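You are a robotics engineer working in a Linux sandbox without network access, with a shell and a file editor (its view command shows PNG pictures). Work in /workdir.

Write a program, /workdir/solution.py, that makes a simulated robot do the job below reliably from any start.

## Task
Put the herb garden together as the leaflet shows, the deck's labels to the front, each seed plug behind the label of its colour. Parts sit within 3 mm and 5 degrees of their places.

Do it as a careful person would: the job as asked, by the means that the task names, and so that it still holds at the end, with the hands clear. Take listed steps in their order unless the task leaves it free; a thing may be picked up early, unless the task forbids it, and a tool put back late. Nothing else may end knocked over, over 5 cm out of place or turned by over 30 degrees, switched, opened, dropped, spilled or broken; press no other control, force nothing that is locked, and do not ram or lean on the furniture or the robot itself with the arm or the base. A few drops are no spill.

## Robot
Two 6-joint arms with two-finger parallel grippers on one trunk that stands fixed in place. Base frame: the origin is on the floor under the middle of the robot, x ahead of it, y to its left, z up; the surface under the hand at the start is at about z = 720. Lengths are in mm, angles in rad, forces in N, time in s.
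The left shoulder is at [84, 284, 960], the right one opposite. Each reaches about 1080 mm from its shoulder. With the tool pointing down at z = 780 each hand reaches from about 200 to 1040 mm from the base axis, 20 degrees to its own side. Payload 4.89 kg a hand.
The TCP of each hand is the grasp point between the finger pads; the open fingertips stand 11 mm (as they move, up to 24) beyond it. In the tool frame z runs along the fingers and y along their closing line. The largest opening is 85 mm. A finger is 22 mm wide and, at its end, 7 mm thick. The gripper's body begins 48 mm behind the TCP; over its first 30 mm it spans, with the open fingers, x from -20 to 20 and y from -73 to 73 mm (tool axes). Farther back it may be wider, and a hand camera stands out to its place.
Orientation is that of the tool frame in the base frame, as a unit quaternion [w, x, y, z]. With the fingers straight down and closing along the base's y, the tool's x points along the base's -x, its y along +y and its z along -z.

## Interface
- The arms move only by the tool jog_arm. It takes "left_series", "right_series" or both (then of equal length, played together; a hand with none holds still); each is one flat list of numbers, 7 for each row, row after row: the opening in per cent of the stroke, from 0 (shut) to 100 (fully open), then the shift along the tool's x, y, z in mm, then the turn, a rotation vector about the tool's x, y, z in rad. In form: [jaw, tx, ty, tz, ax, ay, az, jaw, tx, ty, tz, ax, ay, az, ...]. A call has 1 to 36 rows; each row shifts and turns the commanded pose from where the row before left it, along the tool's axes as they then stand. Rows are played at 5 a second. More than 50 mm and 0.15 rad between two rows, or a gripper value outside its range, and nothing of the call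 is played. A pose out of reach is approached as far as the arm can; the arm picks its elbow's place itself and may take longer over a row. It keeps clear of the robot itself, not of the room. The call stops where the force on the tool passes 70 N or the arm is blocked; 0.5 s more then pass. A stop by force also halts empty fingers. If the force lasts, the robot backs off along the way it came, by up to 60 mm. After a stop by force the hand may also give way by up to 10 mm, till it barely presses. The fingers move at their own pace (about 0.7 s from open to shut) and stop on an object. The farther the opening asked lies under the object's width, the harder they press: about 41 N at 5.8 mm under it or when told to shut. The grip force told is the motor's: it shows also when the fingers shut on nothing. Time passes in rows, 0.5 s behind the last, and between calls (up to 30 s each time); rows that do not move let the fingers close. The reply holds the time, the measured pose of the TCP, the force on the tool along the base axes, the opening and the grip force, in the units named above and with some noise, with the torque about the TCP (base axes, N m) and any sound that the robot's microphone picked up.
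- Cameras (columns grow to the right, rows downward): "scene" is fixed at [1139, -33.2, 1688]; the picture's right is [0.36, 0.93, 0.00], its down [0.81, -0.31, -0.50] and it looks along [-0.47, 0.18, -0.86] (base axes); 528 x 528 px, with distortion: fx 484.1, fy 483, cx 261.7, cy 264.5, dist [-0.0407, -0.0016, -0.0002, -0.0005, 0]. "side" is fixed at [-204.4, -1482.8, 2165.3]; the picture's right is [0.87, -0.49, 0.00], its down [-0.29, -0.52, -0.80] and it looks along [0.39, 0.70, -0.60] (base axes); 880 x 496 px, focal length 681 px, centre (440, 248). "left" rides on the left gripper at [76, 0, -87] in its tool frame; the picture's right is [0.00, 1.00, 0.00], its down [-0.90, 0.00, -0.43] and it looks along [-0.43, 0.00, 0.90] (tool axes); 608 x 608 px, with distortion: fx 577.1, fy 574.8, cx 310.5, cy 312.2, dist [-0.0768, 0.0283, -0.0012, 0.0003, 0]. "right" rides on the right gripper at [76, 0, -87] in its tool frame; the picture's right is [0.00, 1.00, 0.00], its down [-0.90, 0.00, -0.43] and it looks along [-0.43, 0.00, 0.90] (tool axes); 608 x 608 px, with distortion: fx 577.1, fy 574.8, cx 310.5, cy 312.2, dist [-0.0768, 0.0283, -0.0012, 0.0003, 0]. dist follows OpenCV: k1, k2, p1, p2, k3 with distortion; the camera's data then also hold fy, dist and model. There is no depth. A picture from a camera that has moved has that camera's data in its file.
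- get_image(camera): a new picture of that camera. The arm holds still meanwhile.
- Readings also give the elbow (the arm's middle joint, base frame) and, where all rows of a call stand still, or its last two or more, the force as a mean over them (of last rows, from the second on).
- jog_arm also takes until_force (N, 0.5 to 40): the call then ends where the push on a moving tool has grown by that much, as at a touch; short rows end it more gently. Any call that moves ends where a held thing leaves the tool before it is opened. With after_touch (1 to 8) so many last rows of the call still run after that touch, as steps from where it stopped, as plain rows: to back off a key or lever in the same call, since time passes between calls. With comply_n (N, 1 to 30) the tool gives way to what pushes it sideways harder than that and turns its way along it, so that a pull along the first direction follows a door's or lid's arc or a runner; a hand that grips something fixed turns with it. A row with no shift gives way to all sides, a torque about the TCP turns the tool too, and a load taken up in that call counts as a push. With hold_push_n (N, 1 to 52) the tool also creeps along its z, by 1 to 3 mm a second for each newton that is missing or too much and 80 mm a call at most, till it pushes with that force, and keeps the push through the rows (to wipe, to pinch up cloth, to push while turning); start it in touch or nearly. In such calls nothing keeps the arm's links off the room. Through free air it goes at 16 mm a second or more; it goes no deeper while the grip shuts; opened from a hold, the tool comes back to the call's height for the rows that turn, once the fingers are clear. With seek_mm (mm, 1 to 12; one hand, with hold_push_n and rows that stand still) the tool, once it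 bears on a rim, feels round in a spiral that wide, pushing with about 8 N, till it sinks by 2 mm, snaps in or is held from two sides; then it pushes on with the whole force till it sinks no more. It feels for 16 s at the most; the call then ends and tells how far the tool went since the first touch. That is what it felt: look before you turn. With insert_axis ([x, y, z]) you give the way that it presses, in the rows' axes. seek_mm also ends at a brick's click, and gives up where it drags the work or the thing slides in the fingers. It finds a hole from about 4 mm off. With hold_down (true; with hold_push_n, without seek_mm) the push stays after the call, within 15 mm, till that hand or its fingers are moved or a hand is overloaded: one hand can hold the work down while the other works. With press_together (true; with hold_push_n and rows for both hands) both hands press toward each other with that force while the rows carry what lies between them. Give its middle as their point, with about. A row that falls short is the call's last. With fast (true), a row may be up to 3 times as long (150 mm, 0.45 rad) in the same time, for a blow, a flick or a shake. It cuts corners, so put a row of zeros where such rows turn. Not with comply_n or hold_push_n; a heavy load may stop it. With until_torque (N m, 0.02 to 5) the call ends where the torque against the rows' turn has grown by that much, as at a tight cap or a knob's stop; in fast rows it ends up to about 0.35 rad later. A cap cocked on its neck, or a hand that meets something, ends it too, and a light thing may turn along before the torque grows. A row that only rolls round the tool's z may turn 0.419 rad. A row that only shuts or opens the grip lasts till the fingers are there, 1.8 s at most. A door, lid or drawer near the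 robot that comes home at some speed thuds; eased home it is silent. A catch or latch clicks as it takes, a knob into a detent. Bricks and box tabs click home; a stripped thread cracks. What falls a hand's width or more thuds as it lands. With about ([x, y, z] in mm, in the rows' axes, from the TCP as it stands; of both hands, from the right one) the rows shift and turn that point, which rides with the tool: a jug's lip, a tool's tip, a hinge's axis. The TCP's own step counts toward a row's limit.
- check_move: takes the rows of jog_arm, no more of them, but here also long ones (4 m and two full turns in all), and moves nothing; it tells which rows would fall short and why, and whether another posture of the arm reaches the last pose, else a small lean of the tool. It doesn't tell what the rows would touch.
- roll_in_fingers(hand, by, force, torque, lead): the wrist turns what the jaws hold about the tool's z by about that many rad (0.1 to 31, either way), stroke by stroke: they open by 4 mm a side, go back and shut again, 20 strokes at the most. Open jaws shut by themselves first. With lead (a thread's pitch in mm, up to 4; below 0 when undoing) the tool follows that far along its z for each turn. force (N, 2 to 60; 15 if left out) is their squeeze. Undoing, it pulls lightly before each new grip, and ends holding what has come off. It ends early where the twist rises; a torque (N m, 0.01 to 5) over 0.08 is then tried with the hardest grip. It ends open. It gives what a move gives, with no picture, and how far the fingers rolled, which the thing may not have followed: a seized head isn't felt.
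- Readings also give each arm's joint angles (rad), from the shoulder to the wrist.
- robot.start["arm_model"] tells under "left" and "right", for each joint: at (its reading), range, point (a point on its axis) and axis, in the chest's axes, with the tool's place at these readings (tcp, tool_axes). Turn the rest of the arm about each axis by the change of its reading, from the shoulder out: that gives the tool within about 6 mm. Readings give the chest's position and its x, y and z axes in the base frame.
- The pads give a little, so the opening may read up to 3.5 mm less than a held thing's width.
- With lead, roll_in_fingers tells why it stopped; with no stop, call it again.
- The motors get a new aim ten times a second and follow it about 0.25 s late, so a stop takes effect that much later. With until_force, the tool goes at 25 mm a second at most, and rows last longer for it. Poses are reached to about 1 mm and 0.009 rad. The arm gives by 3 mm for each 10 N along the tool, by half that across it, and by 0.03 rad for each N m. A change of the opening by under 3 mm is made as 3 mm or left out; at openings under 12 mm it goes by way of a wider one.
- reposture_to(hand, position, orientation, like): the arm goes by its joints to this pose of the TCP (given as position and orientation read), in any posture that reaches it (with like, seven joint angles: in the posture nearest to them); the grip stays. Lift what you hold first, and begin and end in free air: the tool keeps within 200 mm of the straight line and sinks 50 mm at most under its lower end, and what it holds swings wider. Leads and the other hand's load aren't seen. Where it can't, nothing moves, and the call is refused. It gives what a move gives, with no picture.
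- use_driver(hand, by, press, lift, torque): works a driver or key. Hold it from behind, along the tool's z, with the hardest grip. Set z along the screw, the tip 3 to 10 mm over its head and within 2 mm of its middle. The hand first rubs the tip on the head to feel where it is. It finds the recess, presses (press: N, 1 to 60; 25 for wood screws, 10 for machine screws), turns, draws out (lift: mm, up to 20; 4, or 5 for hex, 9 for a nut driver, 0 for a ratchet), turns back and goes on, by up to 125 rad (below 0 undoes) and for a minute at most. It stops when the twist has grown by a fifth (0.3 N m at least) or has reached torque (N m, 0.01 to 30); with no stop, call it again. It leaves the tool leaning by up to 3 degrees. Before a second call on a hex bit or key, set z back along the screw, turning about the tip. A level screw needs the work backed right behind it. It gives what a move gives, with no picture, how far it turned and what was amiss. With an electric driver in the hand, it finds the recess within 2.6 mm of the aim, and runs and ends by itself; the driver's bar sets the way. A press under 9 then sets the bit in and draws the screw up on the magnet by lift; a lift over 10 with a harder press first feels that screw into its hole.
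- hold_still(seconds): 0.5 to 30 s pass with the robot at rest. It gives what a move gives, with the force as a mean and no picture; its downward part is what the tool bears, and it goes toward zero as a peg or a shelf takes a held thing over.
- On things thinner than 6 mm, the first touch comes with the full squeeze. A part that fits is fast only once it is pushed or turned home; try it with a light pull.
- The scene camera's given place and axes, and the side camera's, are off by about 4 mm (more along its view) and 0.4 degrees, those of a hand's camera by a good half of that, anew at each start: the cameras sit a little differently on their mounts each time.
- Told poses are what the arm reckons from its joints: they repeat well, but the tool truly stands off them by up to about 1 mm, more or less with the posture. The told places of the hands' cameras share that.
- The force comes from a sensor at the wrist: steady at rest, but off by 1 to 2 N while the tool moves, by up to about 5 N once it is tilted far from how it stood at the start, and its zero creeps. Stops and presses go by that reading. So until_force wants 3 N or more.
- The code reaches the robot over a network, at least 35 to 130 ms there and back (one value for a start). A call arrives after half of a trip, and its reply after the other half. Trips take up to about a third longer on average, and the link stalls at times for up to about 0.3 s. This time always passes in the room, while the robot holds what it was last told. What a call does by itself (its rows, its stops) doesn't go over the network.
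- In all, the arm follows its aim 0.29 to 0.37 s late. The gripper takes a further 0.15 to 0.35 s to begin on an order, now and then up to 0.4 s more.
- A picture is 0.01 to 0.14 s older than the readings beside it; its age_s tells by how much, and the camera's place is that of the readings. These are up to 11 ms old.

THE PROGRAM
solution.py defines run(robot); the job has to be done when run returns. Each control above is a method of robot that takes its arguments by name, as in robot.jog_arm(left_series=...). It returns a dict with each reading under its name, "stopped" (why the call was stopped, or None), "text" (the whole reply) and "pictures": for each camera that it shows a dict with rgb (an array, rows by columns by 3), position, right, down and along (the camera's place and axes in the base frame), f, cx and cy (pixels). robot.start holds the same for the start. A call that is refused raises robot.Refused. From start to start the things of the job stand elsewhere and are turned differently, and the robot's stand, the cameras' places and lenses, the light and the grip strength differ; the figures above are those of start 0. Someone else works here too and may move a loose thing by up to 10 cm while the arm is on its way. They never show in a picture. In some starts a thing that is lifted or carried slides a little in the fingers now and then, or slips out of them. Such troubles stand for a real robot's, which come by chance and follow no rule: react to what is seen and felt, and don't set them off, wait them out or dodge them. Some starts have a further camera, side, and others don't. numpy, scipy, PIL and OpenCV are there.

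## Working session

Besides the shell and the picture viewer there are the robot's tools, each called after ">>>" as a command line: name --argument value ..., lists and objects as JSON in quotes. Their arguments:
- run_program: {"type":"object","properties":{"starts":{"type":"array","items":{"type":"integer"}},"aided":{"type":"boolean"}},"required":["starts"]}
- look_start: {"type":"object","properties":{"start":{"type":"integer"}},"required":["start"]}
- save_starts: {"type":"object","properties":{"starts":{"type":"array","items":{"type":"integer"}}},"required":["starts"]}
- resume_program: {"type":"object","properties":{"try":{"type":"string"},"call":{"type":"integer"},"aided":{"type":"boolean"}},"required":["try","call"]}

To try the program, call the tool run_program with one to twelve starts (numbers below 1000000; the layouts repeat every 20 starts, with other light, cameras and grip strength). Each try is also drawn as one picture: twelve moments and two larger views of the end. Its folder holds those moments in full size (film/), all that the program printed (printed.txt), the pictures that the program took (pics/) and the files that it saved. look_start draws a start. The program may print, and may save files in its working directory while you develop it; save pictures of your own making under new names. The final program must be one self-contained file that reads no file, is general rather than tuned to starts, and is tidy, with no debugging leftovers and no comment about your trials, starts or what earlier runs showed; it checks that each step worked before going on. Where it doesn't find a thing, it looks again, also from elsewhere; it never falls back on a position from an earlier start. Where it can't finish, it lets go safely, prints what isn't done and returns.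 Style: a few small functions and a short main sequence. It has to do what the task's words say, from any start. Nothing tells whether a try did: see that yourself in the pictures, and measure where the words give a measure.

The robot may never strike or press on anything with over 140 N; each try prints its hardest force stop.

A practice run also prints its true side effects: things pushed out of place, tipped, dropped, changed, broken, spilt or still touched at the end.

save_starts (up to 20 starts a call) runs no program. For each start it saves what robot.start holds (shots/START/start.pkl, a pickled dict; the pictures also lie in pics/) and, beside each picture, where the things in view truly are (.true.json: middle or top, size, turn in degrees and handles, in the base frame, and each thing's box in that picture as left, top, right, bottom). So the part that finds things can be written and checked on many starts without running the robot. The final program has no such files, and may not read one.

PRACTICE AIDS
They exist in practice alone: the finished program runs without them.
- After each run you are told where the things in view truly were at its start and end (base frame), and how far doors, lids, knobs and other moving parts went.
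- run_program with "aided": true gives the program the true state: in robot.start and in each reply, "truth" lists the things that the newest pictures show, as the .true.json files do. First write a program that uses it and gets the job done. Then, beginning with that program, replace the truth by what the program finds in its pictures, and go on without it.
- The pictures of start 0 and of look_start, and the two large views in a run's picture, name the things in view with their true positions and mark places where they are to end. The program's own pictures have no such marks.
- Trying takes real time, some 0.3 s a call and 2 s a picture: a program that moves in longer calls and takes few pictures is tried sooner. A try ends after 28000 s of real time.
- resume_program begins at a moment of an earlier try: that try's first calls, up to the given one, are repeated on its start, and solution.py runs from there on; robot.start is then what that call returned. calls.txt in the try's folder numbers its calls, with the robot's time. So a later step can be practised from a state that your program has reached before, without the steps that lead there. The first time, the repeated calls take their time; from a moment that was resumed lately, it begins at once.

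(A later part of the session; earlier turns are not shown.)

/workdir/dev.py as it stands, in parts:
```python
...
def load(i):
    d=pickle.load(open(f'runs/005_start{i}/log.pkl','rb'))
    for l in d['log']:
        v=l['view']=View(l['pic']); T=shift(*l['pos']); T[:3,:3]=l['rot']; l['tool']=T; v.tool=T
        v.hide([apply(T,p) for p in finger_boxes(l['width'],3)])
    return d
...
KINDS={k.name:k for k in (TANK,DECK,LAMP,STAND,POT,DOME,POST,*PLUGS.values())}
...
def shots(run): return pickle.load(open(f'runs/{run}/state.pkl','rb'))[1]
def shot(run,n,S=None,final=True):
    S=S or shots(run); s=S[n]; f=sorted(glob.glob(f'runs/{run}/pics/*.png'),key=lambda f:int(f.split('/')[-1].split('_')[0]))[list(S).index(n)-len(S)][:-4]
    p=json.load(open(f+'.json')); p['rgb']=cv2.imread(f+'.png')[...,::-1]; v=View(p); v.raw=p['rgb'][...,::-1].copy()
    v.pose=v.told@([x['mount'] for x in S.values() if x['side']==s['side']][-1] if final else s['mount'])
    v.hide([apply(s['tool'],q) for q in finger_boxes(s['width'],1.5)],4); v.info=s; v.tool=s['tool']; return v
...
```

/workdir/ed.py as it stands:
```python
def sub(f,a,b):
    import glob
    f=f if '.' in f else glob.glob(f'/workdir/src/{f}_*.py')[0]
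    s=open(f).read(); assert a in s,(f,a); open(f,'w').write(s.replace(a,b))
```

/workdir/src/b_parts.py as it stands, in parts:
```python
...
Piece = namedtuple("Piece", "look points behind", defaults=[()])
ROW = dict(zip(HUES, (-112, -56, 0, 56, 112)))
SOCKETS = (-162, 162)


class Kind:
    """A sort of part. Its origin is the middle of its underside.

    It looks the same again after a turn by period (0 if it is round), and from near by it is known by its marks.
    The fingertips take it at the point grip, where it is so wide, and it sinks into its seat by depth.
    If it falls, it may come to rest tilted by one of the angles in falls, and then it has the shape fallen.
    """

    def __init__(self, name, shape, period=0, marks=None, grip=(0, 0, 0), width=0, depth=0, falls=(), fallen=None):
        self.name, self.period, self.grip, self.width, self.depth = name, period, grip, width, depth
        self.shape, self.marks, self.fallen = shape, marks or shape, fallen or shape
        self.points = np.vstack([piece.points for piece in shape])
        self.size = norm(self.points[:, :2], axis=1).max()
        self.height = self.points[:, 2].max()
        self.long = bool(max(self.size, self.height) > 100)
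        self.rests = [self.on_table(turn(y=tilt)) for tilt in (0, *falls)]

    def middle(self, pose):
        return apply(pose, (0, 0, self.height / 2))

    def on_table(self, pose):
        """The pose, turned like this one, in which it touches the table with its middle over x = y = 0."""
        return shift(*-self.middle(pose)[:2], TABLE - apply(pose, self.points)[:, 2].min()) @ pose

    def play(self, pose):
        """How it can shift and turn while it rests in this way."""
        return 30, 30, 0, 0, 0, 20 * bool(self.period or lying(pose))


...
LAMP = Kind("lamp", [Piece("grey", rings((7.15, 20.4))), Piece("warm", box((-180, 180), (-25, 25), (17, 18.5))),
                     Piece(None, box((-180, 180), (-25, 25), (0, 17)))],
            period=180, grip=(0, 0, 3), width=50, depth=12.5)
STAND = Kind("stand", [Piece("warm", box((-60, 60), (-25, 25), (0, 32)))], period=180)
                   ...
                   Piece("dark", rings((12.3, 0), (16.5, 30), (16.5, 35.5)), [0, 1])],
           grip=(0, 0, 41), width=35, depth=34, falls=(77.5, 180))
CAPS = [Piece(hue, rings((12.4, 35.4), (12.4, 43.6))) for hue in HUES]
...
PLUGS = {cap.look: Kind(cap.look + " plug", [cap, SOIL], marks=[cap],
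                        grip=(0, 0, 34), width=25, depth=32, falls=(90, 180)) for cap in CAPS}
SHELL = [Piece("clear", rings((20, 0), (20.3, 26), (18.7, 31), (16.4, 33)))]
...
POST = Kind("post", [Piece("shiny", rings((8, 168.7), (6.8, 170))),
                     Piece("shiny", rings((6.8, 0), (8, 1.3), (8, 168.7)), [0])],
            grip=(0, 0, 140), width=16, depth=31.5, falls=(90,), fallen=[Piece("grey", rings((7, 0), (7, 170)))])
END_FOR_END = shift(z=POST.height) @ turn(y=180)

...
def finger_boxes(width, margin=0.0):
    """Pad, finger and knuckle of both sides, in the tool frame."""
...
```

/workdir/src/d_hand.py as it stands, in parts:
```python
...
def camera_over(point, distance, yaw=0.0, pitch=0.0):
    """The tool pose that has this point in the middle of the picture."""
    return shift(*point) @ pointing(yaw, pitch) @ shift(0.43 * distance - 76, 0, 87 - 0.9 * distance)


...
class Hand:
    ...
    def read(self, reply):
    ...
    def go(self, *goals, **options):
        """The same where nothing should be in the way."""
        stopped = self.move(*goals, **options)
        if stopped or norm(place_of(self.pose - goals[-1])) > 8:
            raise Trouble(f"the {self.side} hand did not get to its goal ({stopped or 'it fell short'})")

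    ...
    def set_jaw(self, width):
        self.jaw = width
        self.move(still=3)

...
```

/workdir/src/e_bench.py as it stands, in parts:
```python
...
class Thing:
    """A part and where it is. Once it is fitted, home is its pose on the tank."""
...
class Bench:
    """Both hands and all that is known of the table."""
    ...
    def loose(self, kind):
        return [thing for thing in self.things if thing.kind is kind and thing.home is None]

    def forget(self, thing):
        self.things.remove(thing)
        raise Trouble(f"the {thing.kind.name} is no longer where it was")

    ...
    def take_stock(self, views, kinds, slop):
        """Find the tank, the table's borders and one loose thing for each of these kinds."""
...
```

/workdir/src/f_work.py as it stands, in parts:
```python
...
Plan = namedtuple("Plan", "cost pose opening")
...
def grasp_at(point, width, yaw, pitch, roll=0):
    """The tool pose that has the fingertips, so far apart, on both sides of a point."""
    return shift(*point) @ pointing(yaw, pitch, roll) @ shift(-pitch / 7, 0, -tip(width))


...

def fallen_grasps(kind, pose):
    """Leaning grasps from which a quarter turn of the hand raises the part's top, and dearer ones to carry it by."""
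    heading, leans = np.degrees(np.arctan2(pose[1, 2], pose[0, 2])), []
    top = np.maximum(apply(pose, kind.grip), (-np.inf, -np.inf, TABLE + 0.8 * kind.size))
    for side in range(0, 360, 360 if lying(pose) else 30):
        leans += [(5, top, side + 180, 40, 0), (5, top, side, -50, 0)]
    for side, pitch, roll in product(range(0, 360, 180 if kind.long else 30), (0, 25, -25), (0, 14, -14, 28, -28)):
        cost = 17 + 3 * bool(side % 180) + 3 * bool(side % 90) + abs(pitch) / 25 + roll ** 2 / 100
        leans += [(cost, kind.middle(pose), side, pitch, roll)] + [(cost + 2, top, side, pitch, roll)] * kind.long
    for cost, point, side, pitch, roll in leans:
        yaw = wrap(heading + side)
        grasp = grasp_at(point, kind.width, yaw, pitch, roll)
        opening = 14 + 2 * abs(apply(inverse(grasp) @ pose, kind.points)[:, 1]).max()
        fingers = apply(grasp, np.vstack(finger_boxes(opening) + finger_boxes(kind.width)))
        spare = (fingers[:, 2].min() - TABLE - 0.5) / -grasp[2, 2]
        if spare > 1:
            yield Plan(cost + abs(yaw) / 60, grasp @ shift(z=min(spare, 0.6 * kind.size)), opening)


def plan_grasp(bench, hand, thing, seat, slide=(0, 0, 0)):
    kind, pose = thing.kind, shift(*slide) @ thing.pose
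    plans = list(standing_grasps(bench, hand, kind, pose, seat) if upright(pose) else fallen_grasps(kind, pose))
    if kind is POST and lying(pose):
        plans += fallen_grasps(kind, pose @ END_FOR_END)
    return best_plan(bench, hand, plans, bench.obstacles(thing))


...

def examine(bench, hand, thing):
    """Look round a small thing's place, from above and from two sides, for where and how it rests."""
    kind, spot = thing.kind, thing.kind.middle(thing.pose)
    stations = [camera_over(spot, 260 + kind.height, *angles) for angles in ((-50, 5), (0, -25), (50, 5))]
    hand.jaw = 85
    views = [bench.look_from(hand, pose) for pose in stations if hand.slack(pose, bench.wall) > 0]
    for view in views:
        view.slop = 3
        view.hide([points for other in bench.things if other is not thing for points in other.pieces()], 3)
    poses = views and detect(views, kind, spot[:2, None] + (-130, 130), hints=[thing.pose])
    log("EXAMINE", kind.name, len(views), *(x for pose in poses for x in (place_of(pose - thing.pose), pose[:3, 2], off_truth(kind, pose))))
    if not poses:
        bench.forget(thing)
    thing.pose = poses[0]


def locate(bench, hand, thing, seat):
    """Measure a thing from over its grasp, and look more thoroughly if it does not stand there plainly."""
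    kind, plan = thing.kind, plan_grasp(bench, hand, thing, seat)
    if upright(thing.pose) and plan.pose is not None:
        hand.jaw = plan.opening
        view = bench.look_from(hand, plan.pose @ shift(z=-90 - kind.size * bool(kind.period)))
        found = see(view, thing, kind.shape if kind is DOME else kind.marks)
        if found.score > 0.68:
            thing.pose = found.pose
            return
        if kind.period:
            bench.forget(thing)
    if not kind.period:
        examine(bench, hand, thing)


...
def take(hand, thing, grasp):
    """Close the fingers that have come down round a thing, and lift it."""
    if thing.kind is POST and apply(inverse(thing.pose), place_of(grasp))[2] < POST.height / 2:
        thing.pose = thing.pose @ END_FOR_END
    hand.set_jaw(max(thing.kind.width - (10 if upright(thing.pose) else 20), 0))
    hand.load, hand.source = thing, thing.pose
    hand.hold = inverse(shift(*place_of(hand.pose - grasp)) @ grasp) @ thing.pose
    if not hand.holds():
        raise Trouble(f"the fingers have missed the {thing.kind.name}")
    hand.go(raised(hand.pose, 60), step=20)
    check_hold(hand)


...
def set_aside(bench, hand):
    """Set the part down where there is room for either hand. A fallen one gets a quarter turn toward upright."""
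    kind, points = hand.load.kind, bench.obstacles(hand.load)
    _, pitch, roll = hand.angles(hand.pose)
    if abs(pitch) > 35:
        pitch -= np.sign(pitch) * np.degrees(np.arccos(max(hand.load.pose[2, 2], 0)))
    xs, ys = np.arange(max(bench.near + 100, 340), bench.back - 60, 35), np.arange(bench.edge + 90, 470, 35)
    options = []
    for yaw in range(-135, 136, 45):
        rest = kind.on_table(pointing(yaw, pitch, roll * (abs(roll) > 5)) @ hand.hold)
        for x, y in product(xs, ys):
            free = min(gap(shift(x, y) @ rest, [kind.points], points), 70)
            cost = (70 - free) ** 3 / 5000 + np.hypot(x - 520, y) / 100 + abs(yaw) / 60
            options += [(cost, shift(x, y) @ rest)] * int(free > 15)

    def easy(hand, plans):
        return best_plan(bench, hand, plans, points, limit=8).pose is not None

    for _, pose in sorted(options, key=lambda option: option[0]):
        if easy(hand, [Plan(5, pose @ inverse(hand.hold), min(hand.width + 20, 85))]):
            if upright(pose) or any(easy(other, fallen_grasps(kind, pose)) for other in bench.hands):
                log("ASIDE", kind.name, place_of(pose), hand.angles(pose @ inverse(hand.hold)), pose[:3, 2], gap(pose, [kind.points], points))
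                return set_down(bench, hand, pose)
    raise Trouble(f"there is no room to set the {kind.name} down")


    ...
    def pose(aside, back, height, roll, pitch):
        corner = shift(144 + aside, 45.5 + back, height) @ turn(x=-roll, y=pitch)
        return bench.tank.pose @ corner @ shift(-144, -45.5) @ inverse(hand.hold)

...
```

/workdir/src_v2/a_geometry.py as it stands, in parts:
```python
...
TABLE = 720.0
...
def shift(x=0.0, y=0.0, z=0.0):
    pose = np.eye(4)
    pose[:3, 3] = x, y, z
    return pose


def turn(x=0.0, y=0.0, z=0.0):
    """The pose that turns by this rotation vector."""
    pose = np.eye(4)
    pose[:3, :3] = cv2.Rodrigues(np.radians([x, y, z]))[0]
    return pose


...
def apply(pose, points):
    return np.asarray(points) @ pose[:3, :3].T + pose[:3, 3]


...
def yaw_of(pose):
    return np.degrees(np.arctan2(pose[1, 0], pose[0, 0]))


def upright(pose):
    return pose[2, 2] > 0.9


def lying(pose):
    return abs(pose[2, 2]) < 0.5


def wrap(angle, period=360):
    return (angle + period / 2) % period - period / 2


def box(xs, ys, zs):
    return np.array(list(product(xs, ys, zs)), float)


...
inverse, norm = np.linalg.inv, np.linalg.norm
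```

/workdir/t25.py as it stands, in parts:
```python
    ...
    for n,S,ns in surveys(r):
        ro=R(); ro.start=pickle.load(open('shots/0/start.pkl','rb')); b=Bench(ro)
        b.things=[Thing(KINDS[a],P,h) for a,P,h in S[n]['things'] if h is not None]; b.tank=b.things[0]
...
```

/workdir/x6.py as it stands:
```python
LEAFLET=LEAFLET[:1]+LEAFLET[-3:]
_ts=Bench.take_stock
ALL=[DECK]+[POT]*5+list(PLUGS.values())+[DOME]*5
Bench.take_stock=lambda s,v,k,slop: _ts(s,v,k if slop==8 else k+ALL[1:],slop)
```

```bash
cd /workdir && python3 - <<'EOF'
from ed import sub
sub('b','self.rests = [self.on_table(turn(y=tilt)) for tilt in (0, *falls)]','self.rests = [self.on_table(tilt) for tilt in (turn(), *falls)]')
sub('b','tilted by one of the angles in falls','turned as one of the poses in falls')
sub('b','SOCKETS = (-162, 162)\n','SOCKETS = (-162, 162)\nTOPPLED, UPSIDE_DOWN = turn(y=90), turn(y=180)\n')
sub('b','falls=(77.5, 180)','falls=(turn(y=77.5), UPSIDE_DOWN)')
sub('b','falls=(90, 180)','falls=(TOPPLED, UPSIDE_DOWN)')
sub('b','falls=(90,)','falls=[TOPPLED]')
sub('b','shift(z=POST.height) @ turn(y=180)','shift(z=POST.height) @ UPSIDE_DOWN')
sub('b','''period=180, grip=(0, 0, 3), width=50, depth=12.5)''','''period=180, grip=(0, 0, 3), width=50, depth=12.5,
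            falls=(UPSIDE_DOWN, turn(x=90)), fallen=[Piece("shiny", box((-180, 180), (-25, 25), (0, 19)))])''')
s=open('src/f_work.py').read()
a=s.index('def fallen_grasps'); b=s.index('def plan_grasp')
s=s[:a]+'''def leans(kind, pose):
    """Ways to take a fallen part: such that a quarter turn of the hand raises its top, or, dearer, only to carry it."""
    middle, heading = kind.middle(pose), np.degrees(np.arctan2(pose[1, 2], pose[0, 2]))
    top = middle if kind.period else np.maximum(apply(pose, kind.grip), (-np.inf, -np.inf, TABLE + 0.8 * kind.size))
    headings = [heading] if lying(pose) else range(0, 360, 30)
    if kind.period and abs(pose[2, 0]) < 0.5:
        headings = yaw_of(pose), yaw_of(pose) + 180
    for yaw in headings:
        yield from ((0, top, yaw + 180, 40, 0), (0, top, yaw, -50, 0))
    if not kind.period:
        for side, pitch, roll in product(range(0, 360, 180 if kind.long else 30), (0, 25, -25), (0, 14, -14, 28, -28)):
            cost = 12 + 3 * bool(side % 180) + 3 * bool(side % 90) + abs(pitch) / 25 + roll ** 2 / 100
            yield from ((cost, point, heading + side, pitch, roll) for point in (middle, top)[:1 + kind.long])


def fallen_grasps(kind, pose):
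    """Those grasps, as deep as the table lets the fingers go."""
    for cost, point, yaw, pitch, roll in leans(kind, pose):
        grasp = grasp_at(point, kind.width, yaw, pitch, roll)
        opening = 14 + 2 * abs(apply(inverse(grasp) @ pose, kind.points)[:, 1]).max()
        fingers = apply(grasp, np.vstack(finger_boxes(opening) + finger_boxes(min(kind.width, opening - 14))))
        spare = (fingers[:, 2].min() - TABLE - 0.5) / -grasp[2, 2]
        if spare > 0:
            yield Plan(cost + abs(wrap(yaw)) / 60, grasp @ shift(z=min(spare, 0.3 * kind.width)), opening)


'''+s[b:]
open('src/f_work.py','w').write(s)
sub('f','''    """Look round a small thing's place''','''    """Look round a thing's place''')
sub('f','camera_over(spot, 260 + kind.height, *angles)','camera_over(spot, 240 + kind.size + kind.height, *angles)')
sub('f','spot[:2, None] + (-130, 130)','spot[:2, None] + np.array([-1, 1]) * (110 + kind.size)')
sub('f','''    if not kind.period:
        examine(bench, hand, thing)
''','''    examine(bench, hand, thing)
''')
sub('f','''        if kind.period:
            bench.forget(thing)
''','')
sub('f','hand.set_jaw(max(thing.kind.width - (10 if upright(thing.pose) else 20), 0))','hand.set_jaw(max(thing.kind.width - 10, 0) if upright(thing.pose) else 0)')
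sub('f','limit=8).pose','limit=3).pose')
sub('f','[Plan(5, pose @','[Plan(0, pose @')
EOF
cat > x7.py <<'EOF'
RESUME=('022_start13',159)
EOF
python3 build.py x6.py x7.py; cat > t32.py <<'EOF'
from dev import *
import dev
class R: pass
r,n='022_start13',159
S=shots(r); ns=list(S); ns=ns[ns.index(n)-9:ns.index(n)+1]
ro=R(); ro.start=pickle.load(open('shots/0/start.pkl','rb')); b=Bench(ro)
b.things=[Thing(KINDS[a],P,h) for a,P,h in S[n]['things'] if h is not None]; b.tank=b.things[0]
t0=time.time(); b.take_stock([shot(r,m,S) for m in ns],[k for k,_ in LEAFLET[1:16]]+[LAMP],3); print(time.time()-t0)
L=b.loose(LAMP)[0]; print(L.pose)
for h in b.hands: print(plan_grasp(b,h,L,shift(z=196)).cost, plan_grasp(b,h,L,shift(z=196),(-50,0,0)).cost)
EOF
python3 t32.py
```

```text
1223 lines
detect tank [0.6] [1.]
detect lamp [0.98 0.61 0.61] [-1. -1. -1.]
detect stand [0.95] [1.]
posts [  0.    71.     0.06 148.  ]
detect pot [1.   1.   0.99 0.92 0.6  0.55] [1.   1.   1.   1.   0.22 0.22]
detect green plug [0.77] [0.]
detect purple plug [1.] [1.]
detect yellow plug [0.99] [1.]
detect orange plug [1.] [1.]
detect blue plug [1.] [1.]
detect dome [1. 1. 1. 1. 1.] [1. 1. 1. 1. 1.]
borders 730.9770310832504 652.3489932885906 -544.6308724832214 200.0
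16.82410168647766
[[  0.15  -0.99  -0.   434.45]
 [ -0.99  -0.15   0.   122.75]
 [ -0.     0.    -1.   740.4 ]
 [  0.     0.     0.     1.  ]]
99 1.3562738788483482
99 1.3562738788483482
```

```bash
cd /workdir && ls && wc -l src/*.py && cat build.py
```

```text
build.py
cal.pkl
cam0.py
det.pkl
dev.py
devhooks.py
ed.py
lg.py
lib0.py
mont.py
o1.txt
o2.txt
pics
runs
shots
show.py
sl.py
sm.py
solution.py
src
src_v1
src_v2
st.py
stand.pkl
start0
t1.py
t10.py
t11.py
t12.py
t13.py
t14.py
t15.py
t16.py
t17.py
t18.py
t19.py
t2.py
t20.py
t21.py
t22.py
t23.py
t24.py
t25.py
t26.py
t27.py
t28.py
t29.py
t3.py
t30.py
t31.py
t32.py
t4.py
t5.py
t6.py
t7.py
t8.py
t9.py
v
x1.py
x2.py
x3.py
x4.py
x5.py
x6.py
x7.py
xlib.py
   76 src/a_geometry.py
  109 src/b_parts.py
  245 src/c_vision.py
  130 src/d_hand.py
  171 src/e_bench.py
  425 src/f_work.py
 1156 total
"""build.py [tail.py]  -> solution.py ; 'final' strips log lines"""
import sys,glob,re
s=''.join(open(f).read() for f in sorted(glob.glob('src/*.py')))
if sys.argv[1:]==['final']:
    s=re.sub(r'(?m)^ *log\(.*\n','',s)
else:
    s+='\n'+open('devhooks.py').read()+''.join('\n'+open(f).read() for f in sys.argv[1:])
open('solution.py','w').write(s); compile(s,'solution.py','exec'); print(len(s.splitlines()),'lines')
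```

```bash
cd /workdir && cat src/a_geometry.py src/b_parts.py
```

```text
"""Put the herb garden together: deck, pots, plugs, domes, posts, lamp.

Lengths are in mm, angles in degrees, and a pose is a 4 x 4 matrix in the base frame.
"""
from collections import namedtuple
from contextlib import suppress
from copy import copy
from itertools import cycle, product

import cv2
import numpy as np
from scipy import fft
from scipy.spatial.transform import Rotation

TABLE = 720.0


# ---------------------------------------------------------------- geometry

def shift(x=0.0, y=0.0, z=0.0):
    pose = np.eye(4)
    pose[:3, 3] = x, y, z
    return pose


def turn(x=0.0, y=0.0, z=0.0):
    """The pose that turns by this rotation vector."""
    pose = np.eye(4)
    pose[:3, :3] = cv2.Rodrigues(np.radians([x, y, z]))[0]
    return pose


def nudge(step):
    """The pose of three shifts and three turns."""
    return shift(*step[:3]) @ turn(*step[3:])


def raised(pose, height):
    return shift(z=height) @ pose


def apply(pose, points):
    return np.asarray(points) @ pose[:3, :3].T + pose[:3, 3]


def place_of(pose):
    return pose[:3, 3].copy()


def yaw_of(pose):
    return np.degrees(np.arctan2(pose[1, 0], pose[0, 0]))


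def upright(pose):
    return pose[2, 2] > 0.9


def lying(pose):
    return abs(pose[2, 2]) < 0.5


def wrap(angle, period=360):
    return (angle + period / 2) % period - period / 2


def box(xs, ys, zs):
    return np.array(list(product(xs, ys, zs)), float)


def rings(*profile, x=0.0, y=0.0):
    """Points on circles, each given as (radius, height), round an upright axis."""
    angles = np.linspace(0, 2 * np.pi, 48, endpoint=False)
    return np.array([(x + r * np.cos(a), y + r * np.sin(a), z) for r, z in profile for a in angles])


inverse, norm = np.linalg.inv, np.linalg.norm


# ---------------------------------------------------------------- the parts

# Colours are (log red/green, log green/blue): WOOD is the table's, HUES count from it.
WOOD = (0.13, 0.15)
HUES = {"green": (-0.66, 0.27), "purple": (0.19, -0.82), "yellow": (0.03, 0.87),
        "orange": (0.45, 0.45), "blue": (-0.5, -0.72)}
# Other looks, as weights of those two numbers and of the brightness.
LOOKS = {"dark": (0, 0, -1.7), "grey": (-3, -3, 0), "warm": (3, 3, 0), "clear": (-16, 0, 0), "shiny": (-2, -2, 2.5)}

# A shape is a list of convex pieces, each with its look and the pieces that it lies behind.
Piece = namedtuple("Piece", "look points behind", defaults=[()])

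ROW = dict(zip(HUES, (-112, -56, 0, 56, 112)))
SOCKETS = (-162, 162)
TOPPLED, UPSIDE_DOWN = turn(y=90), turn(y=180)


class Kind:
    """A sort of part. Its origin is the middle of its underside.

    It looks the same again after a turn by period (0 if it is round), and from near by it is known by its marks.
    The fingertips take it at the point grip, where it is so wide, and it sinks into its seat by depth.
    If it falls, it may come to rest turned as one of the poses in falls, and then it has the shape fallen.
    """

    def __init__(self, name, shape, period=0, marks=None, grip=(0, 0, 0), width=0, depth=0, falls=(), fallen=None):
        self.name, self.period, self.grip, self.width, self.depth = name, period, grip, width, depth
        self.shape, self.marks, self.fallen = shape, marks or shape, fallen or shape
        self.points = np.vstack([piece.points for piece in shape])
        self.size = norm(self.points[:, :2], axis=1).max()
        self.height = self.points[:, 2].max()
        self.long = bool(max(self.size, self.height) > 100)
        self.rests = [self.on_table(tilt) for tilt in (turn(), *falls)]

    def middle(self, pose):
        return apply(pose, (0, 0, self.height / 2))

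    def on_table(self, pose):
        """The pose, turned like this one, in which it touches the table with its middle over x = y = 0."""
        return shift(*-self.middle(pose)[:2], TABLE - apply(pose, self.points)[:, 2].min()) @ pose

    def play(self, pose):
        """How it can shift and turn while it rests in this way."""
        return 30, 30, 0, 0, 0, 20 * bool(self.period or lying(pose))


HOLES = [Piece("dark", rings((8.2, 70), x=x)) for x in SOCKETS]
GAUGE = [Piece("dark", box((104, 113.5), (-50,), (18, 52)))]
LABELS = [Piece(hue, box((x - 22.7, x + 22.7), (-41.8, -26.4), (5.5,))) for hue, x in ROW.items()]
TANK = Kind("tank", [*HOLES, Piece("grey", np.vstack([rings((7, 0), (10, 4), (10, 68.5), (9, 70), x=x, y=y)
                                                      for x in (-170, 170) for y in (-40, 40)]))], period=180)
DECK = Kind("deck", [*LABELS, Piece("grey", box((-144, 144), (-45.5, 45.5), (0, 5)), [6]),
                     Piece("grey", box((-139, 139), (37, 43), (5, 26)), [5]),
                     *(Piece("warm", rings((16, 5), x=x, y=-2), [6]) for x in ROW.values())],
            period=360, marks=LABELS, grip=(0, 40, 12), width=6, depth=7)
LAMP = Kind("lamp", [Piece("grey", rings((7.15, 20.4))), Piece("warm", box((-180, 180), (-25, 25), (17, 18.5))),
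                     Piece(None, box((-180, 180), (-25, 25), (0, 17)))],
            period=180, grip=(0, 0, 3), width=50, depth=12.5,
            falls=(UPSIDE_DOWN, turn(x=90)), fallen=[Piece("shiny", box((-180, 180), (-25, 25), (0, 19)))])
STAND = Kind("stand", [Piece("warm", box((-60, 60), (-25, 25), (0, 32)))], period=180)
POT = Kind("pot", [Piece("dark", rings((17.5, 39.6), (17.5, 48.2), (17, 49.2)), [1, 2]),
                   Piece("dark", rings((20.2, 35.5), (20.2, 39.6)), [0, 2]),
                   Piece("dark", rings((12.3, 0), (16.5, 30), (16.5, 35.5)), [0, 1])],
           grip=(0, 0, 41), width=35, depth=34, falls=(turn(y=77.5), UPSIDE_DOWN))
CAPS = [Piece(hue, rings((12.4, 35.4), (12.4, 43.6))) for hue in HUES]
SOIL = Piece("dark", rings((10.3, 0), (12.4, 20), (12.4, 35)), [0])
PLUGS = {cap.look: Kind(cap.look + " plug", [cap, SOIL], marks=[cap],
                        grip=(0, 0, 34), width=25, depth=32, falls=(TOPPLED, UPSIDE_DOWN)) for cap in CAPS}
SHELL = [Piece("clear", rings((20, 0), (20.3, 26), (18.7, 31), (16.4, 33)))]
DOME = Kind("dome", [Piece("clear", rings((19, 0), (19.9, 25), (18.9, 30), (17.3, 33)))], marks=SHELL,
            grip=(0, 0, 14), width=42, depth=23, falls=(TOPPLED, UPSIDE_DOWN), fallen=SHELL)
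POST = Kind("post", [Piece("shiny", rings((8, 168.7), (6.8, 170))),
                     Piece("shiny", rings((6.8, 0), (8, 1.3), (8, 168.7)), [0])],
            grip=(0, 0, 140), width=16, depth=31.5, falls=[TOPPLED], fallen=[Piece("grey", rings((7, 0), (7, 170)))])
END_FOR_END = shift(z=POST.height) @ UPSIDE_DOWN

# The leaflet: each part with its seat on the tank, whose front faces along its -y.
LEAFLET = [(DECK, shift(z=63)),
           *((POT, shift(x, -2, 33)) for x in ROW.values()),
           *((PLUGS[hue], shift(x, -2, 51)) for hue, x in ROW.items()),
           *((DOME, shift(x, -2, 71.5)) for x in ROW.values()),
           *((POST, shift(x, 0, 38.5)) for x in SOCKETS),
           (LAMP, shift(z=196))]
FITTED_LABELS = [Piece(look, points + (0, 0, 63)) for look, points, _ in LABELS]
POST_TOPS = [Piece("shiny", POST.shape[0].points + (x, 0, 38.5)) for x in SOCKETS]


def tip(width):
    """How far the fingertips stand beyond the TCP at this opening."""
    return np.sqrt(57.15 ** 2 - (width / 2 - 6) ** 2) - 32.7


def finger_boxes(width, margin=0.0):
    """Pad, finger and knuckle of both sides, in the tool frame."""
    half, end = width / 2, tip(width)
    return [box((-x - margin, x + margin), (side * (half + inner - margin), side * (half + outer + margin)),
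                (end - low + margin, end - high))
            for side in (-1, 1)
            for x, inner, outer, low, high in ((11, 0, 7, 0, 38), (11, 5, 14.5, 6, 45), (15, 5, 34, 42, 60))]


# The middle of the wrist, and palm, body, camera and wrist, in the tool frame.
WRIST = (0, 0, -242)
HAND_BOXES = [box((-20, 20), (-68, 68), (-80, -40)), box((-55, 40), (-40, 40), (-190, -78)),
              box((40, 100), (-22, 22), (-135, -85)), box((-60, 60), (-60, 60), (-300, -150))]
# The wrist's first joint and the end of the forearm, in the frame of that joint.
ARM_BOXES = [box((-42, 42), (-180, 50), (-42, 42)), box((-150, 0), (-42, 42), (-42, 42))]
```

```bash
cd /workdir && cat src/c_vision.py
```

```text
# ---------------------------------------------------------------- pictures

def hull_of(pixels):
    """Indices of the corners of the convex hull, clockwise as the picture is seen."""
    return cv2.convexHull(np.float32(pixels), returnPoints=False).ravel()


def sample(image, pixels):
    pixels = np.float32(pixels)
    return cv2.remap(image, np.atleast_2d(pixels[..., 0]), np.atleast_2d(pixels[..., 1]),
                     cv2.INTER_LINEAR).reshape(pixels.shape[:-1])


class View:
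    """A picture of a hand camera, with the pose of that camera, which may put things off by slop pixels."""

    def __init__(self, picture):
        self.lens = [picture[key] for key in ("f", "cx", "cy")] + [picture.get("fy", picture["f"])]
        self.distortion = picture.get("dist", np.zeros(5))
        axes = np.array([picture[key] for key in ("right", "down", "along")]).T
        self.told = shift(*picture["position"])
        self.told[:3, :3] = Rotation.from_matrix(axes).as_matrix()
        self.pose, self.slop = self.told, 2
        self.rgb = cv2.GaussianBlur(np.float32(picture["rgb"]), (0, 0), 0.8)
        self.clear = np.ones(self.rgb.shape[:2], np.float32)
        self.channels = {}

    def flat(self, points):
        """Where points lie in the plane one unit before the lens."""
        local = apply(inverse(self.pose), points)
        return local[..., :2] / np.maximum(local[..., 2:], 5)

    def project(self, points):
        x, y = np.moveaxis(self.flat(points), -1, 0)
        fx, cx, cy, fy = self.lens
        k1, k2, p1, p2, k3 = self.distortion
        r = np.minimum(x * x + y * y, 1)
        gain = 1 + r * (k1 + r * (k2 + r * k3)) + np.clip(2 * p1 * y + 2 * p2 * x, -0.1, 0.1)
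        return np.stack([(x * gain + p2 * r) * fx + cx - 0.5, (y * gain + p1 * r) * fy + cy - 0.5], -1)

    def channel(self, name):
        """How far each pixel has this look: about 1 higher on the thing than on the table."""
        if name not in self.channels:
            red, green, blue = np.moveaxis(np.log(self.rgb + 8), -1, 0)
            a, b = red - green - WOOD[0], green - blue - WOOD[1]
            if name in HUES:
                hue = (a + 1j * b) / complex(*HUES[name])
                image = np.clip(hue.real, 0, 1.2) * np.clip(2.5 - 6 * abs(np.angle(hue)), 0, 1)
            else:
                ka, kb, klight = LOOKS[name]
                image = ka * a + kb * b + klight * np.log(self.rgb.mean(-1) / self.rgb.mean() + 0.4)
            self.channels[name] = np.float32(image)
        return self.channels[name]

    def outline(self, points, gap=3):
        """Points along the outline of a convex piece, and the outward normals in the picture."""
        corners = points[hull_of(self.flat(points) * 1000)]
        corners = np.vstack([corners, corners[:1]])
        way = np.r_[0, np.cumsum(norm(np.diff(corners, axis=0), axis=1))]
        pixel = norm(corners - place_of(self.pose), axis=1).min() / self.lens[0]
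        count = int(np.clip(way[-1] / pixel / gap, 16, 240))
        at = (np.arange(count) + 0.5) * way[-1] / count
        here, behind, ahead = (np.stack([np.interp(at + d, way, c) for c in corners.T], 1) for d in (0, -0.2, 0.2))
        normals = (self.project(ahead) - self.project(behind)) @ [[0, -1], [1, 0]]
        return here, normals / (norm(normals, axis=1, keepdims=True) + 1e-9)

    def silhouette(self, pieces, grow=0):
        """The pixels that these convex pieces cover."""
        mask = np.zeros(self.clear.shape, np.uint8)
        for points in pieces:
            polygon = np.int32(np.clip(self.project(self.outline(points, 8)[0]), -9000, 9000).round())
            cv2.fillPoly(mask, [polygon], 1)
        disc = cv2.getStructuringElement(cv2.MORPH_ELLIPSE, (2 * abs(grow) + 1,) * 2)
        return np.float32(cv2.dilate(mask, disc) if grow > 0 else cv2.erode(mask, disc))

    def hide(self, pieces, grow=5):
        self.clear = self.clear * (1 - self.silhouette(pieces, grow))


Edges = namedtuple("Edges", "points pixels normals strength piece")


def find_edges(view, shape, pose, reach):
    """Follow the outlines of a shape and take the best edge within reach of each point."""
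    placed = [apply(pose, piece.points) for piece in shape]
    offsets = np.arange(-reach - 3, reach + 4)
    found = []
    for index, piece in enumerate(shape):
        if piece.look is None:
            continue
        points, normals = view.outline(placed[index])
        pixels = view.project(points)
        lines = pixels[:, None] + offsets[:, None] * normals[:, None]
        clear = sample(view.clear, lines) > 0.99
        keep = clear[:, reach:reach + 7].all(1)
        for other in piece.behind if keep.any() else ():
            probes = lines[:, [reach + 5] if shape[other].look == piece.look else [reach, reach + 5]]
            keep &= sample(view.silhouette([placed[other]]), probes).max(1) < 0.5
        along = normals[:, None] @ [[0, 1], [-1, 0]]
        profile = sum(sample(view.channel(piece.look), lines + d * along) for d in (-1, 0, 1)) / 3
        step = (profile[:, :-4] + profile[:, 1:-3] - profile[:, 3:-1] - profile[:, 4:]) / 1.5
        step = abs(step) if piece.look == "shiny" else step
        before, here, after = step[:, :-2], step[:, 1:-1], step[:, 2:]
        peaks = (here >= before) & (here > after) & clear[:, :-6] & clear[:, 6:]
        merit = peaks * np.clip(here, 0, 0.6) * (1 - 0.5 * abs(offsets[3:-3]) / reach)
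        best = np.arange(len(points)), merit.argmax(1)
        bend = np.maximum(2 * here[best] - before[best] - after[best], 1e-6)
        offset = offsets[3:-3][best[1]] + np.clip((after[best] - before[best]) / bend / 2, -0.5, 0.5)
        columns = (apply(inverse(pose), points), pixels + offset[:, None] * normals, normals,
                   np.clip((here * peaks)[best] / 0.15 - 1, 0, 1), np.full(len(points), index))
        found.append([column[keep] for column in columns])
    return Edges(*map(np.concatenate, zip(*found)))


def misfit(view, edges, pose):
    """By how many pixels the outline of a shape at this pose misses each edge."""
    return ((view.project(apply(pose, edges.points)) - edges.pixels) * edges.normals).sum(1)


def solve(errors, weights, spread, scale, start):
    """Robust least squares over the unknowns whose spread is not zero."""
    spread, unknown = np.array(spread, float), np.array(start, float)
    free = np.flatnonzero(spread)
    for _ in range(4):
        error = errors(unknown)
        slope = np.array([errors(unknown + 0.01 * unit) - error for unit in np.eye(len(spread))[free]]) / 0.01
        weighted = slope * weights / (1 + (error / scale) ** 2) ** 2 / 4
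        prior = spread[free] ** -2.0
        unknown[free] -= np.linalg.solve(weighted @ slope.T + np.diag(prior), weighted @ error + prior * unknown[free])
    return unknown


Fit = namedtuple("Fit", "pose score count")


def fit(views, shape, pose, spread, reach, frame=None):
    """Move a shape until its outlines lie on the pictures' edges.

    spread tells how far it may shift along and turn about the axes of frame.
    The score is the share of the visible outline that an edge bears out.
    """
    frame = shift(*place_of(pose)) if frame is None else frame
    local = inverse(frame) @ pose
    step, slop = np.zeros(6), views[0].slop

    def errors(step):
        moved = frame @ nudge(step) @ local
        return np.concatenate([misfit(view, edge, moved) for view, edge in zip(views, edges)])

    for span in (reach, reach, max(reach // 2, slop + 1), slop + 1):
        edges = [find_edges(view, shape, frame @ nudge(step) @ local, span) for view in views]
        strength = np.concatenate([edge.strength for edge in edges] + [[]])
        if strength.sum() < 8:
            return Fit(pose, 0.0, len(strength))
        step = solve(errors, strength, spread, 0.6 * span, step)
    piece = np.concatenate([edge.piece for edge in edges])
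    score = np.average(strength * (abs(errors(step)) < slop), weights=1 / (np.bincount(piece)[piece] + 20))
    return Fit(frame @ nudge(step) @ local, score, len(strength))


def slopes(views, look, grid):
    """The edges of a look on a level grid, as complex numbers of size 1 at most, and where it is seen."""
    total, weight = np.zeros(grid.shape[:2], complex), np.zeros(grid.shape[:2])
    for view in views:
        pixels = view.project(grid)
        seen = cv2.erode(np.uint8(sample(view.clear, pixels) > 0.99), np.ones((5, 5)))
        image = cv2.blur(sample(cv2.blur(view.channel(look), (3, 3)), pixels), (3, 3))
        slope = (cv2.Sobel(image, -1, 0, 1) + 1j * cv2.Sobel(image, -1, 1, 0)) / 2
        total += seen * slope / np.maximum(abs(slope), 0.45)
        weight += seen
    return np.complex64(total / np.maximum(weight, 1)), np.float32(weight > 0)


def level_grid(area, cell, height):
    x, y = np.meshgrid(*(np.arange(a, b, np.copysign(cell, b - a)) for a, b in area), indexing="ij")
    return np.stack([x, y, np.full(x.shape, height)], -1)


def footprint(points, gap):
    """Points round a convex piece as seen from above, as complex numbers."""
    corners = points[hull_of(points[:, :2]), :2] @ [1, 1j]
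    corners = np.r_[corners, corners[0]]
    way = np.r_[0, np.cumsum(abs(np.diff(corners)))]
    return np.interp(np.linspace(0, way[-1], int(way[-1] / gap) + 4, endpoint=False), way, corners)


def guesses(views, kind, rest, area, count):
    """Likely poses of things that rest in an area, found by sliding their outline from above over the pictures."""
    shape = kind.marks if upright(rest) else kind.fallen
    pieces = [(piece.look, apply(rest, piece.points)) for piece in shape if piece.look]
    radius = max(norm(points[:, :2], axis=1).max() for _, points in pieces)
    cell = max(2.5, radius / 40)
    grid = level_grid(area, cell, 0)
    size = [fft.next_fast_len(length + 42) for length in grid.shape[:2]]
    layers = []
    for look, points in pieces:
        maps = slopes(views, look, grid + (0, 0, (points[:, 2].max() + points[:, 2].mean()) / 2))
        layers.append((footprint(points, cell / 2), *(fft.fft2(layer, size) for layer in maps)))
    best, best_yaw = -1.0, 0.0
    for yaw in np.arange(0, 360 if lying(rest) else kind.period or 1, min(800 / radius, 30)):
        sums, length = 0, 0
        for ring, slope, seen in layers:
            ring = ring * np.exp(1j * np.radians(yaw)) / cell
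            inward, cells = np.zeros(size, np.complex64), tuple(np.int32(np.round([ring.real, ring.imag])))
            np.add.at(inward, cells, 1j * (np.roll(ring, -1) - np.roll(ring, 1)))
            along = fft.fft2(abs(inward)).conj()
            sums = sums + np.array([slope * fft.fft2(inward).conj(), slope * along, seen * along])
            length += abs(inward).sum()
        match, one_sided, shown = fft.ifft2(sums)[:, :grid.shape[0], :grid.shape[1]]
        merit = (match.real - 0.7 * abs(one_sided)) / (shown.real + 0.6 * length)
        best, best_yaw = np.maximum(best, merit), np.where(merit > best, yaw, best_yaw)
    peaks = np.argwhere((best == cv2.dilate(best, np.ones((11, 11)))) & (best > 0.15))
    return [shift(*grid[i, j]) @ turn(z=best_yaw[i, j] + spin) @ rest
            for i, j in sorted(peaks, key=lambda peak: -best[tuple(peak)])[:count]
            for spin in range(0, 360, 90 if lying(rest) else 360)]


def detect(views, kind, area, count=1, hints=()):
    """The poses of up to so many things of a kind in an area. Where too few stand, fallen ones are sought."""
    def settle(pose):
        shape = kind.shape if upright(pose) else kind.fallen
        return fit(views, shape, pose, kind.play(pose), 24 if kind.period or lying(pose) else 12)

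    fits = [settle(pose) for pose in hints]
    for rest in kind.rests:
        fits += [settle(guess) for guess in guesses(views, kind, rest, area, 2 * count + 5)]
        best = []
        for found in sorted(fits, key=lambda found: -found.score - 0.1 * upright(found.pose)):
            apart = all(norm(kind.middle(found.pose) - kind.middle(other.pose)) > 24 for other in best)
            if found.score > 0.55 and found.count > 15 + 1.1 * kind.size and apart:
                best.append(found)
        if sum(found.score > 0.87 for found in best) >= count:
            break
    log("detect", kind.name, np.array([f.score for f in best])[:count + 2], np.array([f.pose[2, 2] for f in best])[:count + 2])
    return [found.pose for found in best[:count]]


def border(views, look, area, height, axis):
    """Where the wood of the table first gives way to a look, going through an area along an axis."""
    slope, seen = slopes(views, look, level_grid(area, 3, height))
    share = (slope.real, slope.imag)[axis].sum(1 - axis) / (seen.sum(1 - axis) + 20)
    steps = np.r_[(share[:-1] > 0.25) & (share[:-1] > share[1:]), True]
    return np.linspace(*area[axis], len(steps))[steps.argmax()]
```

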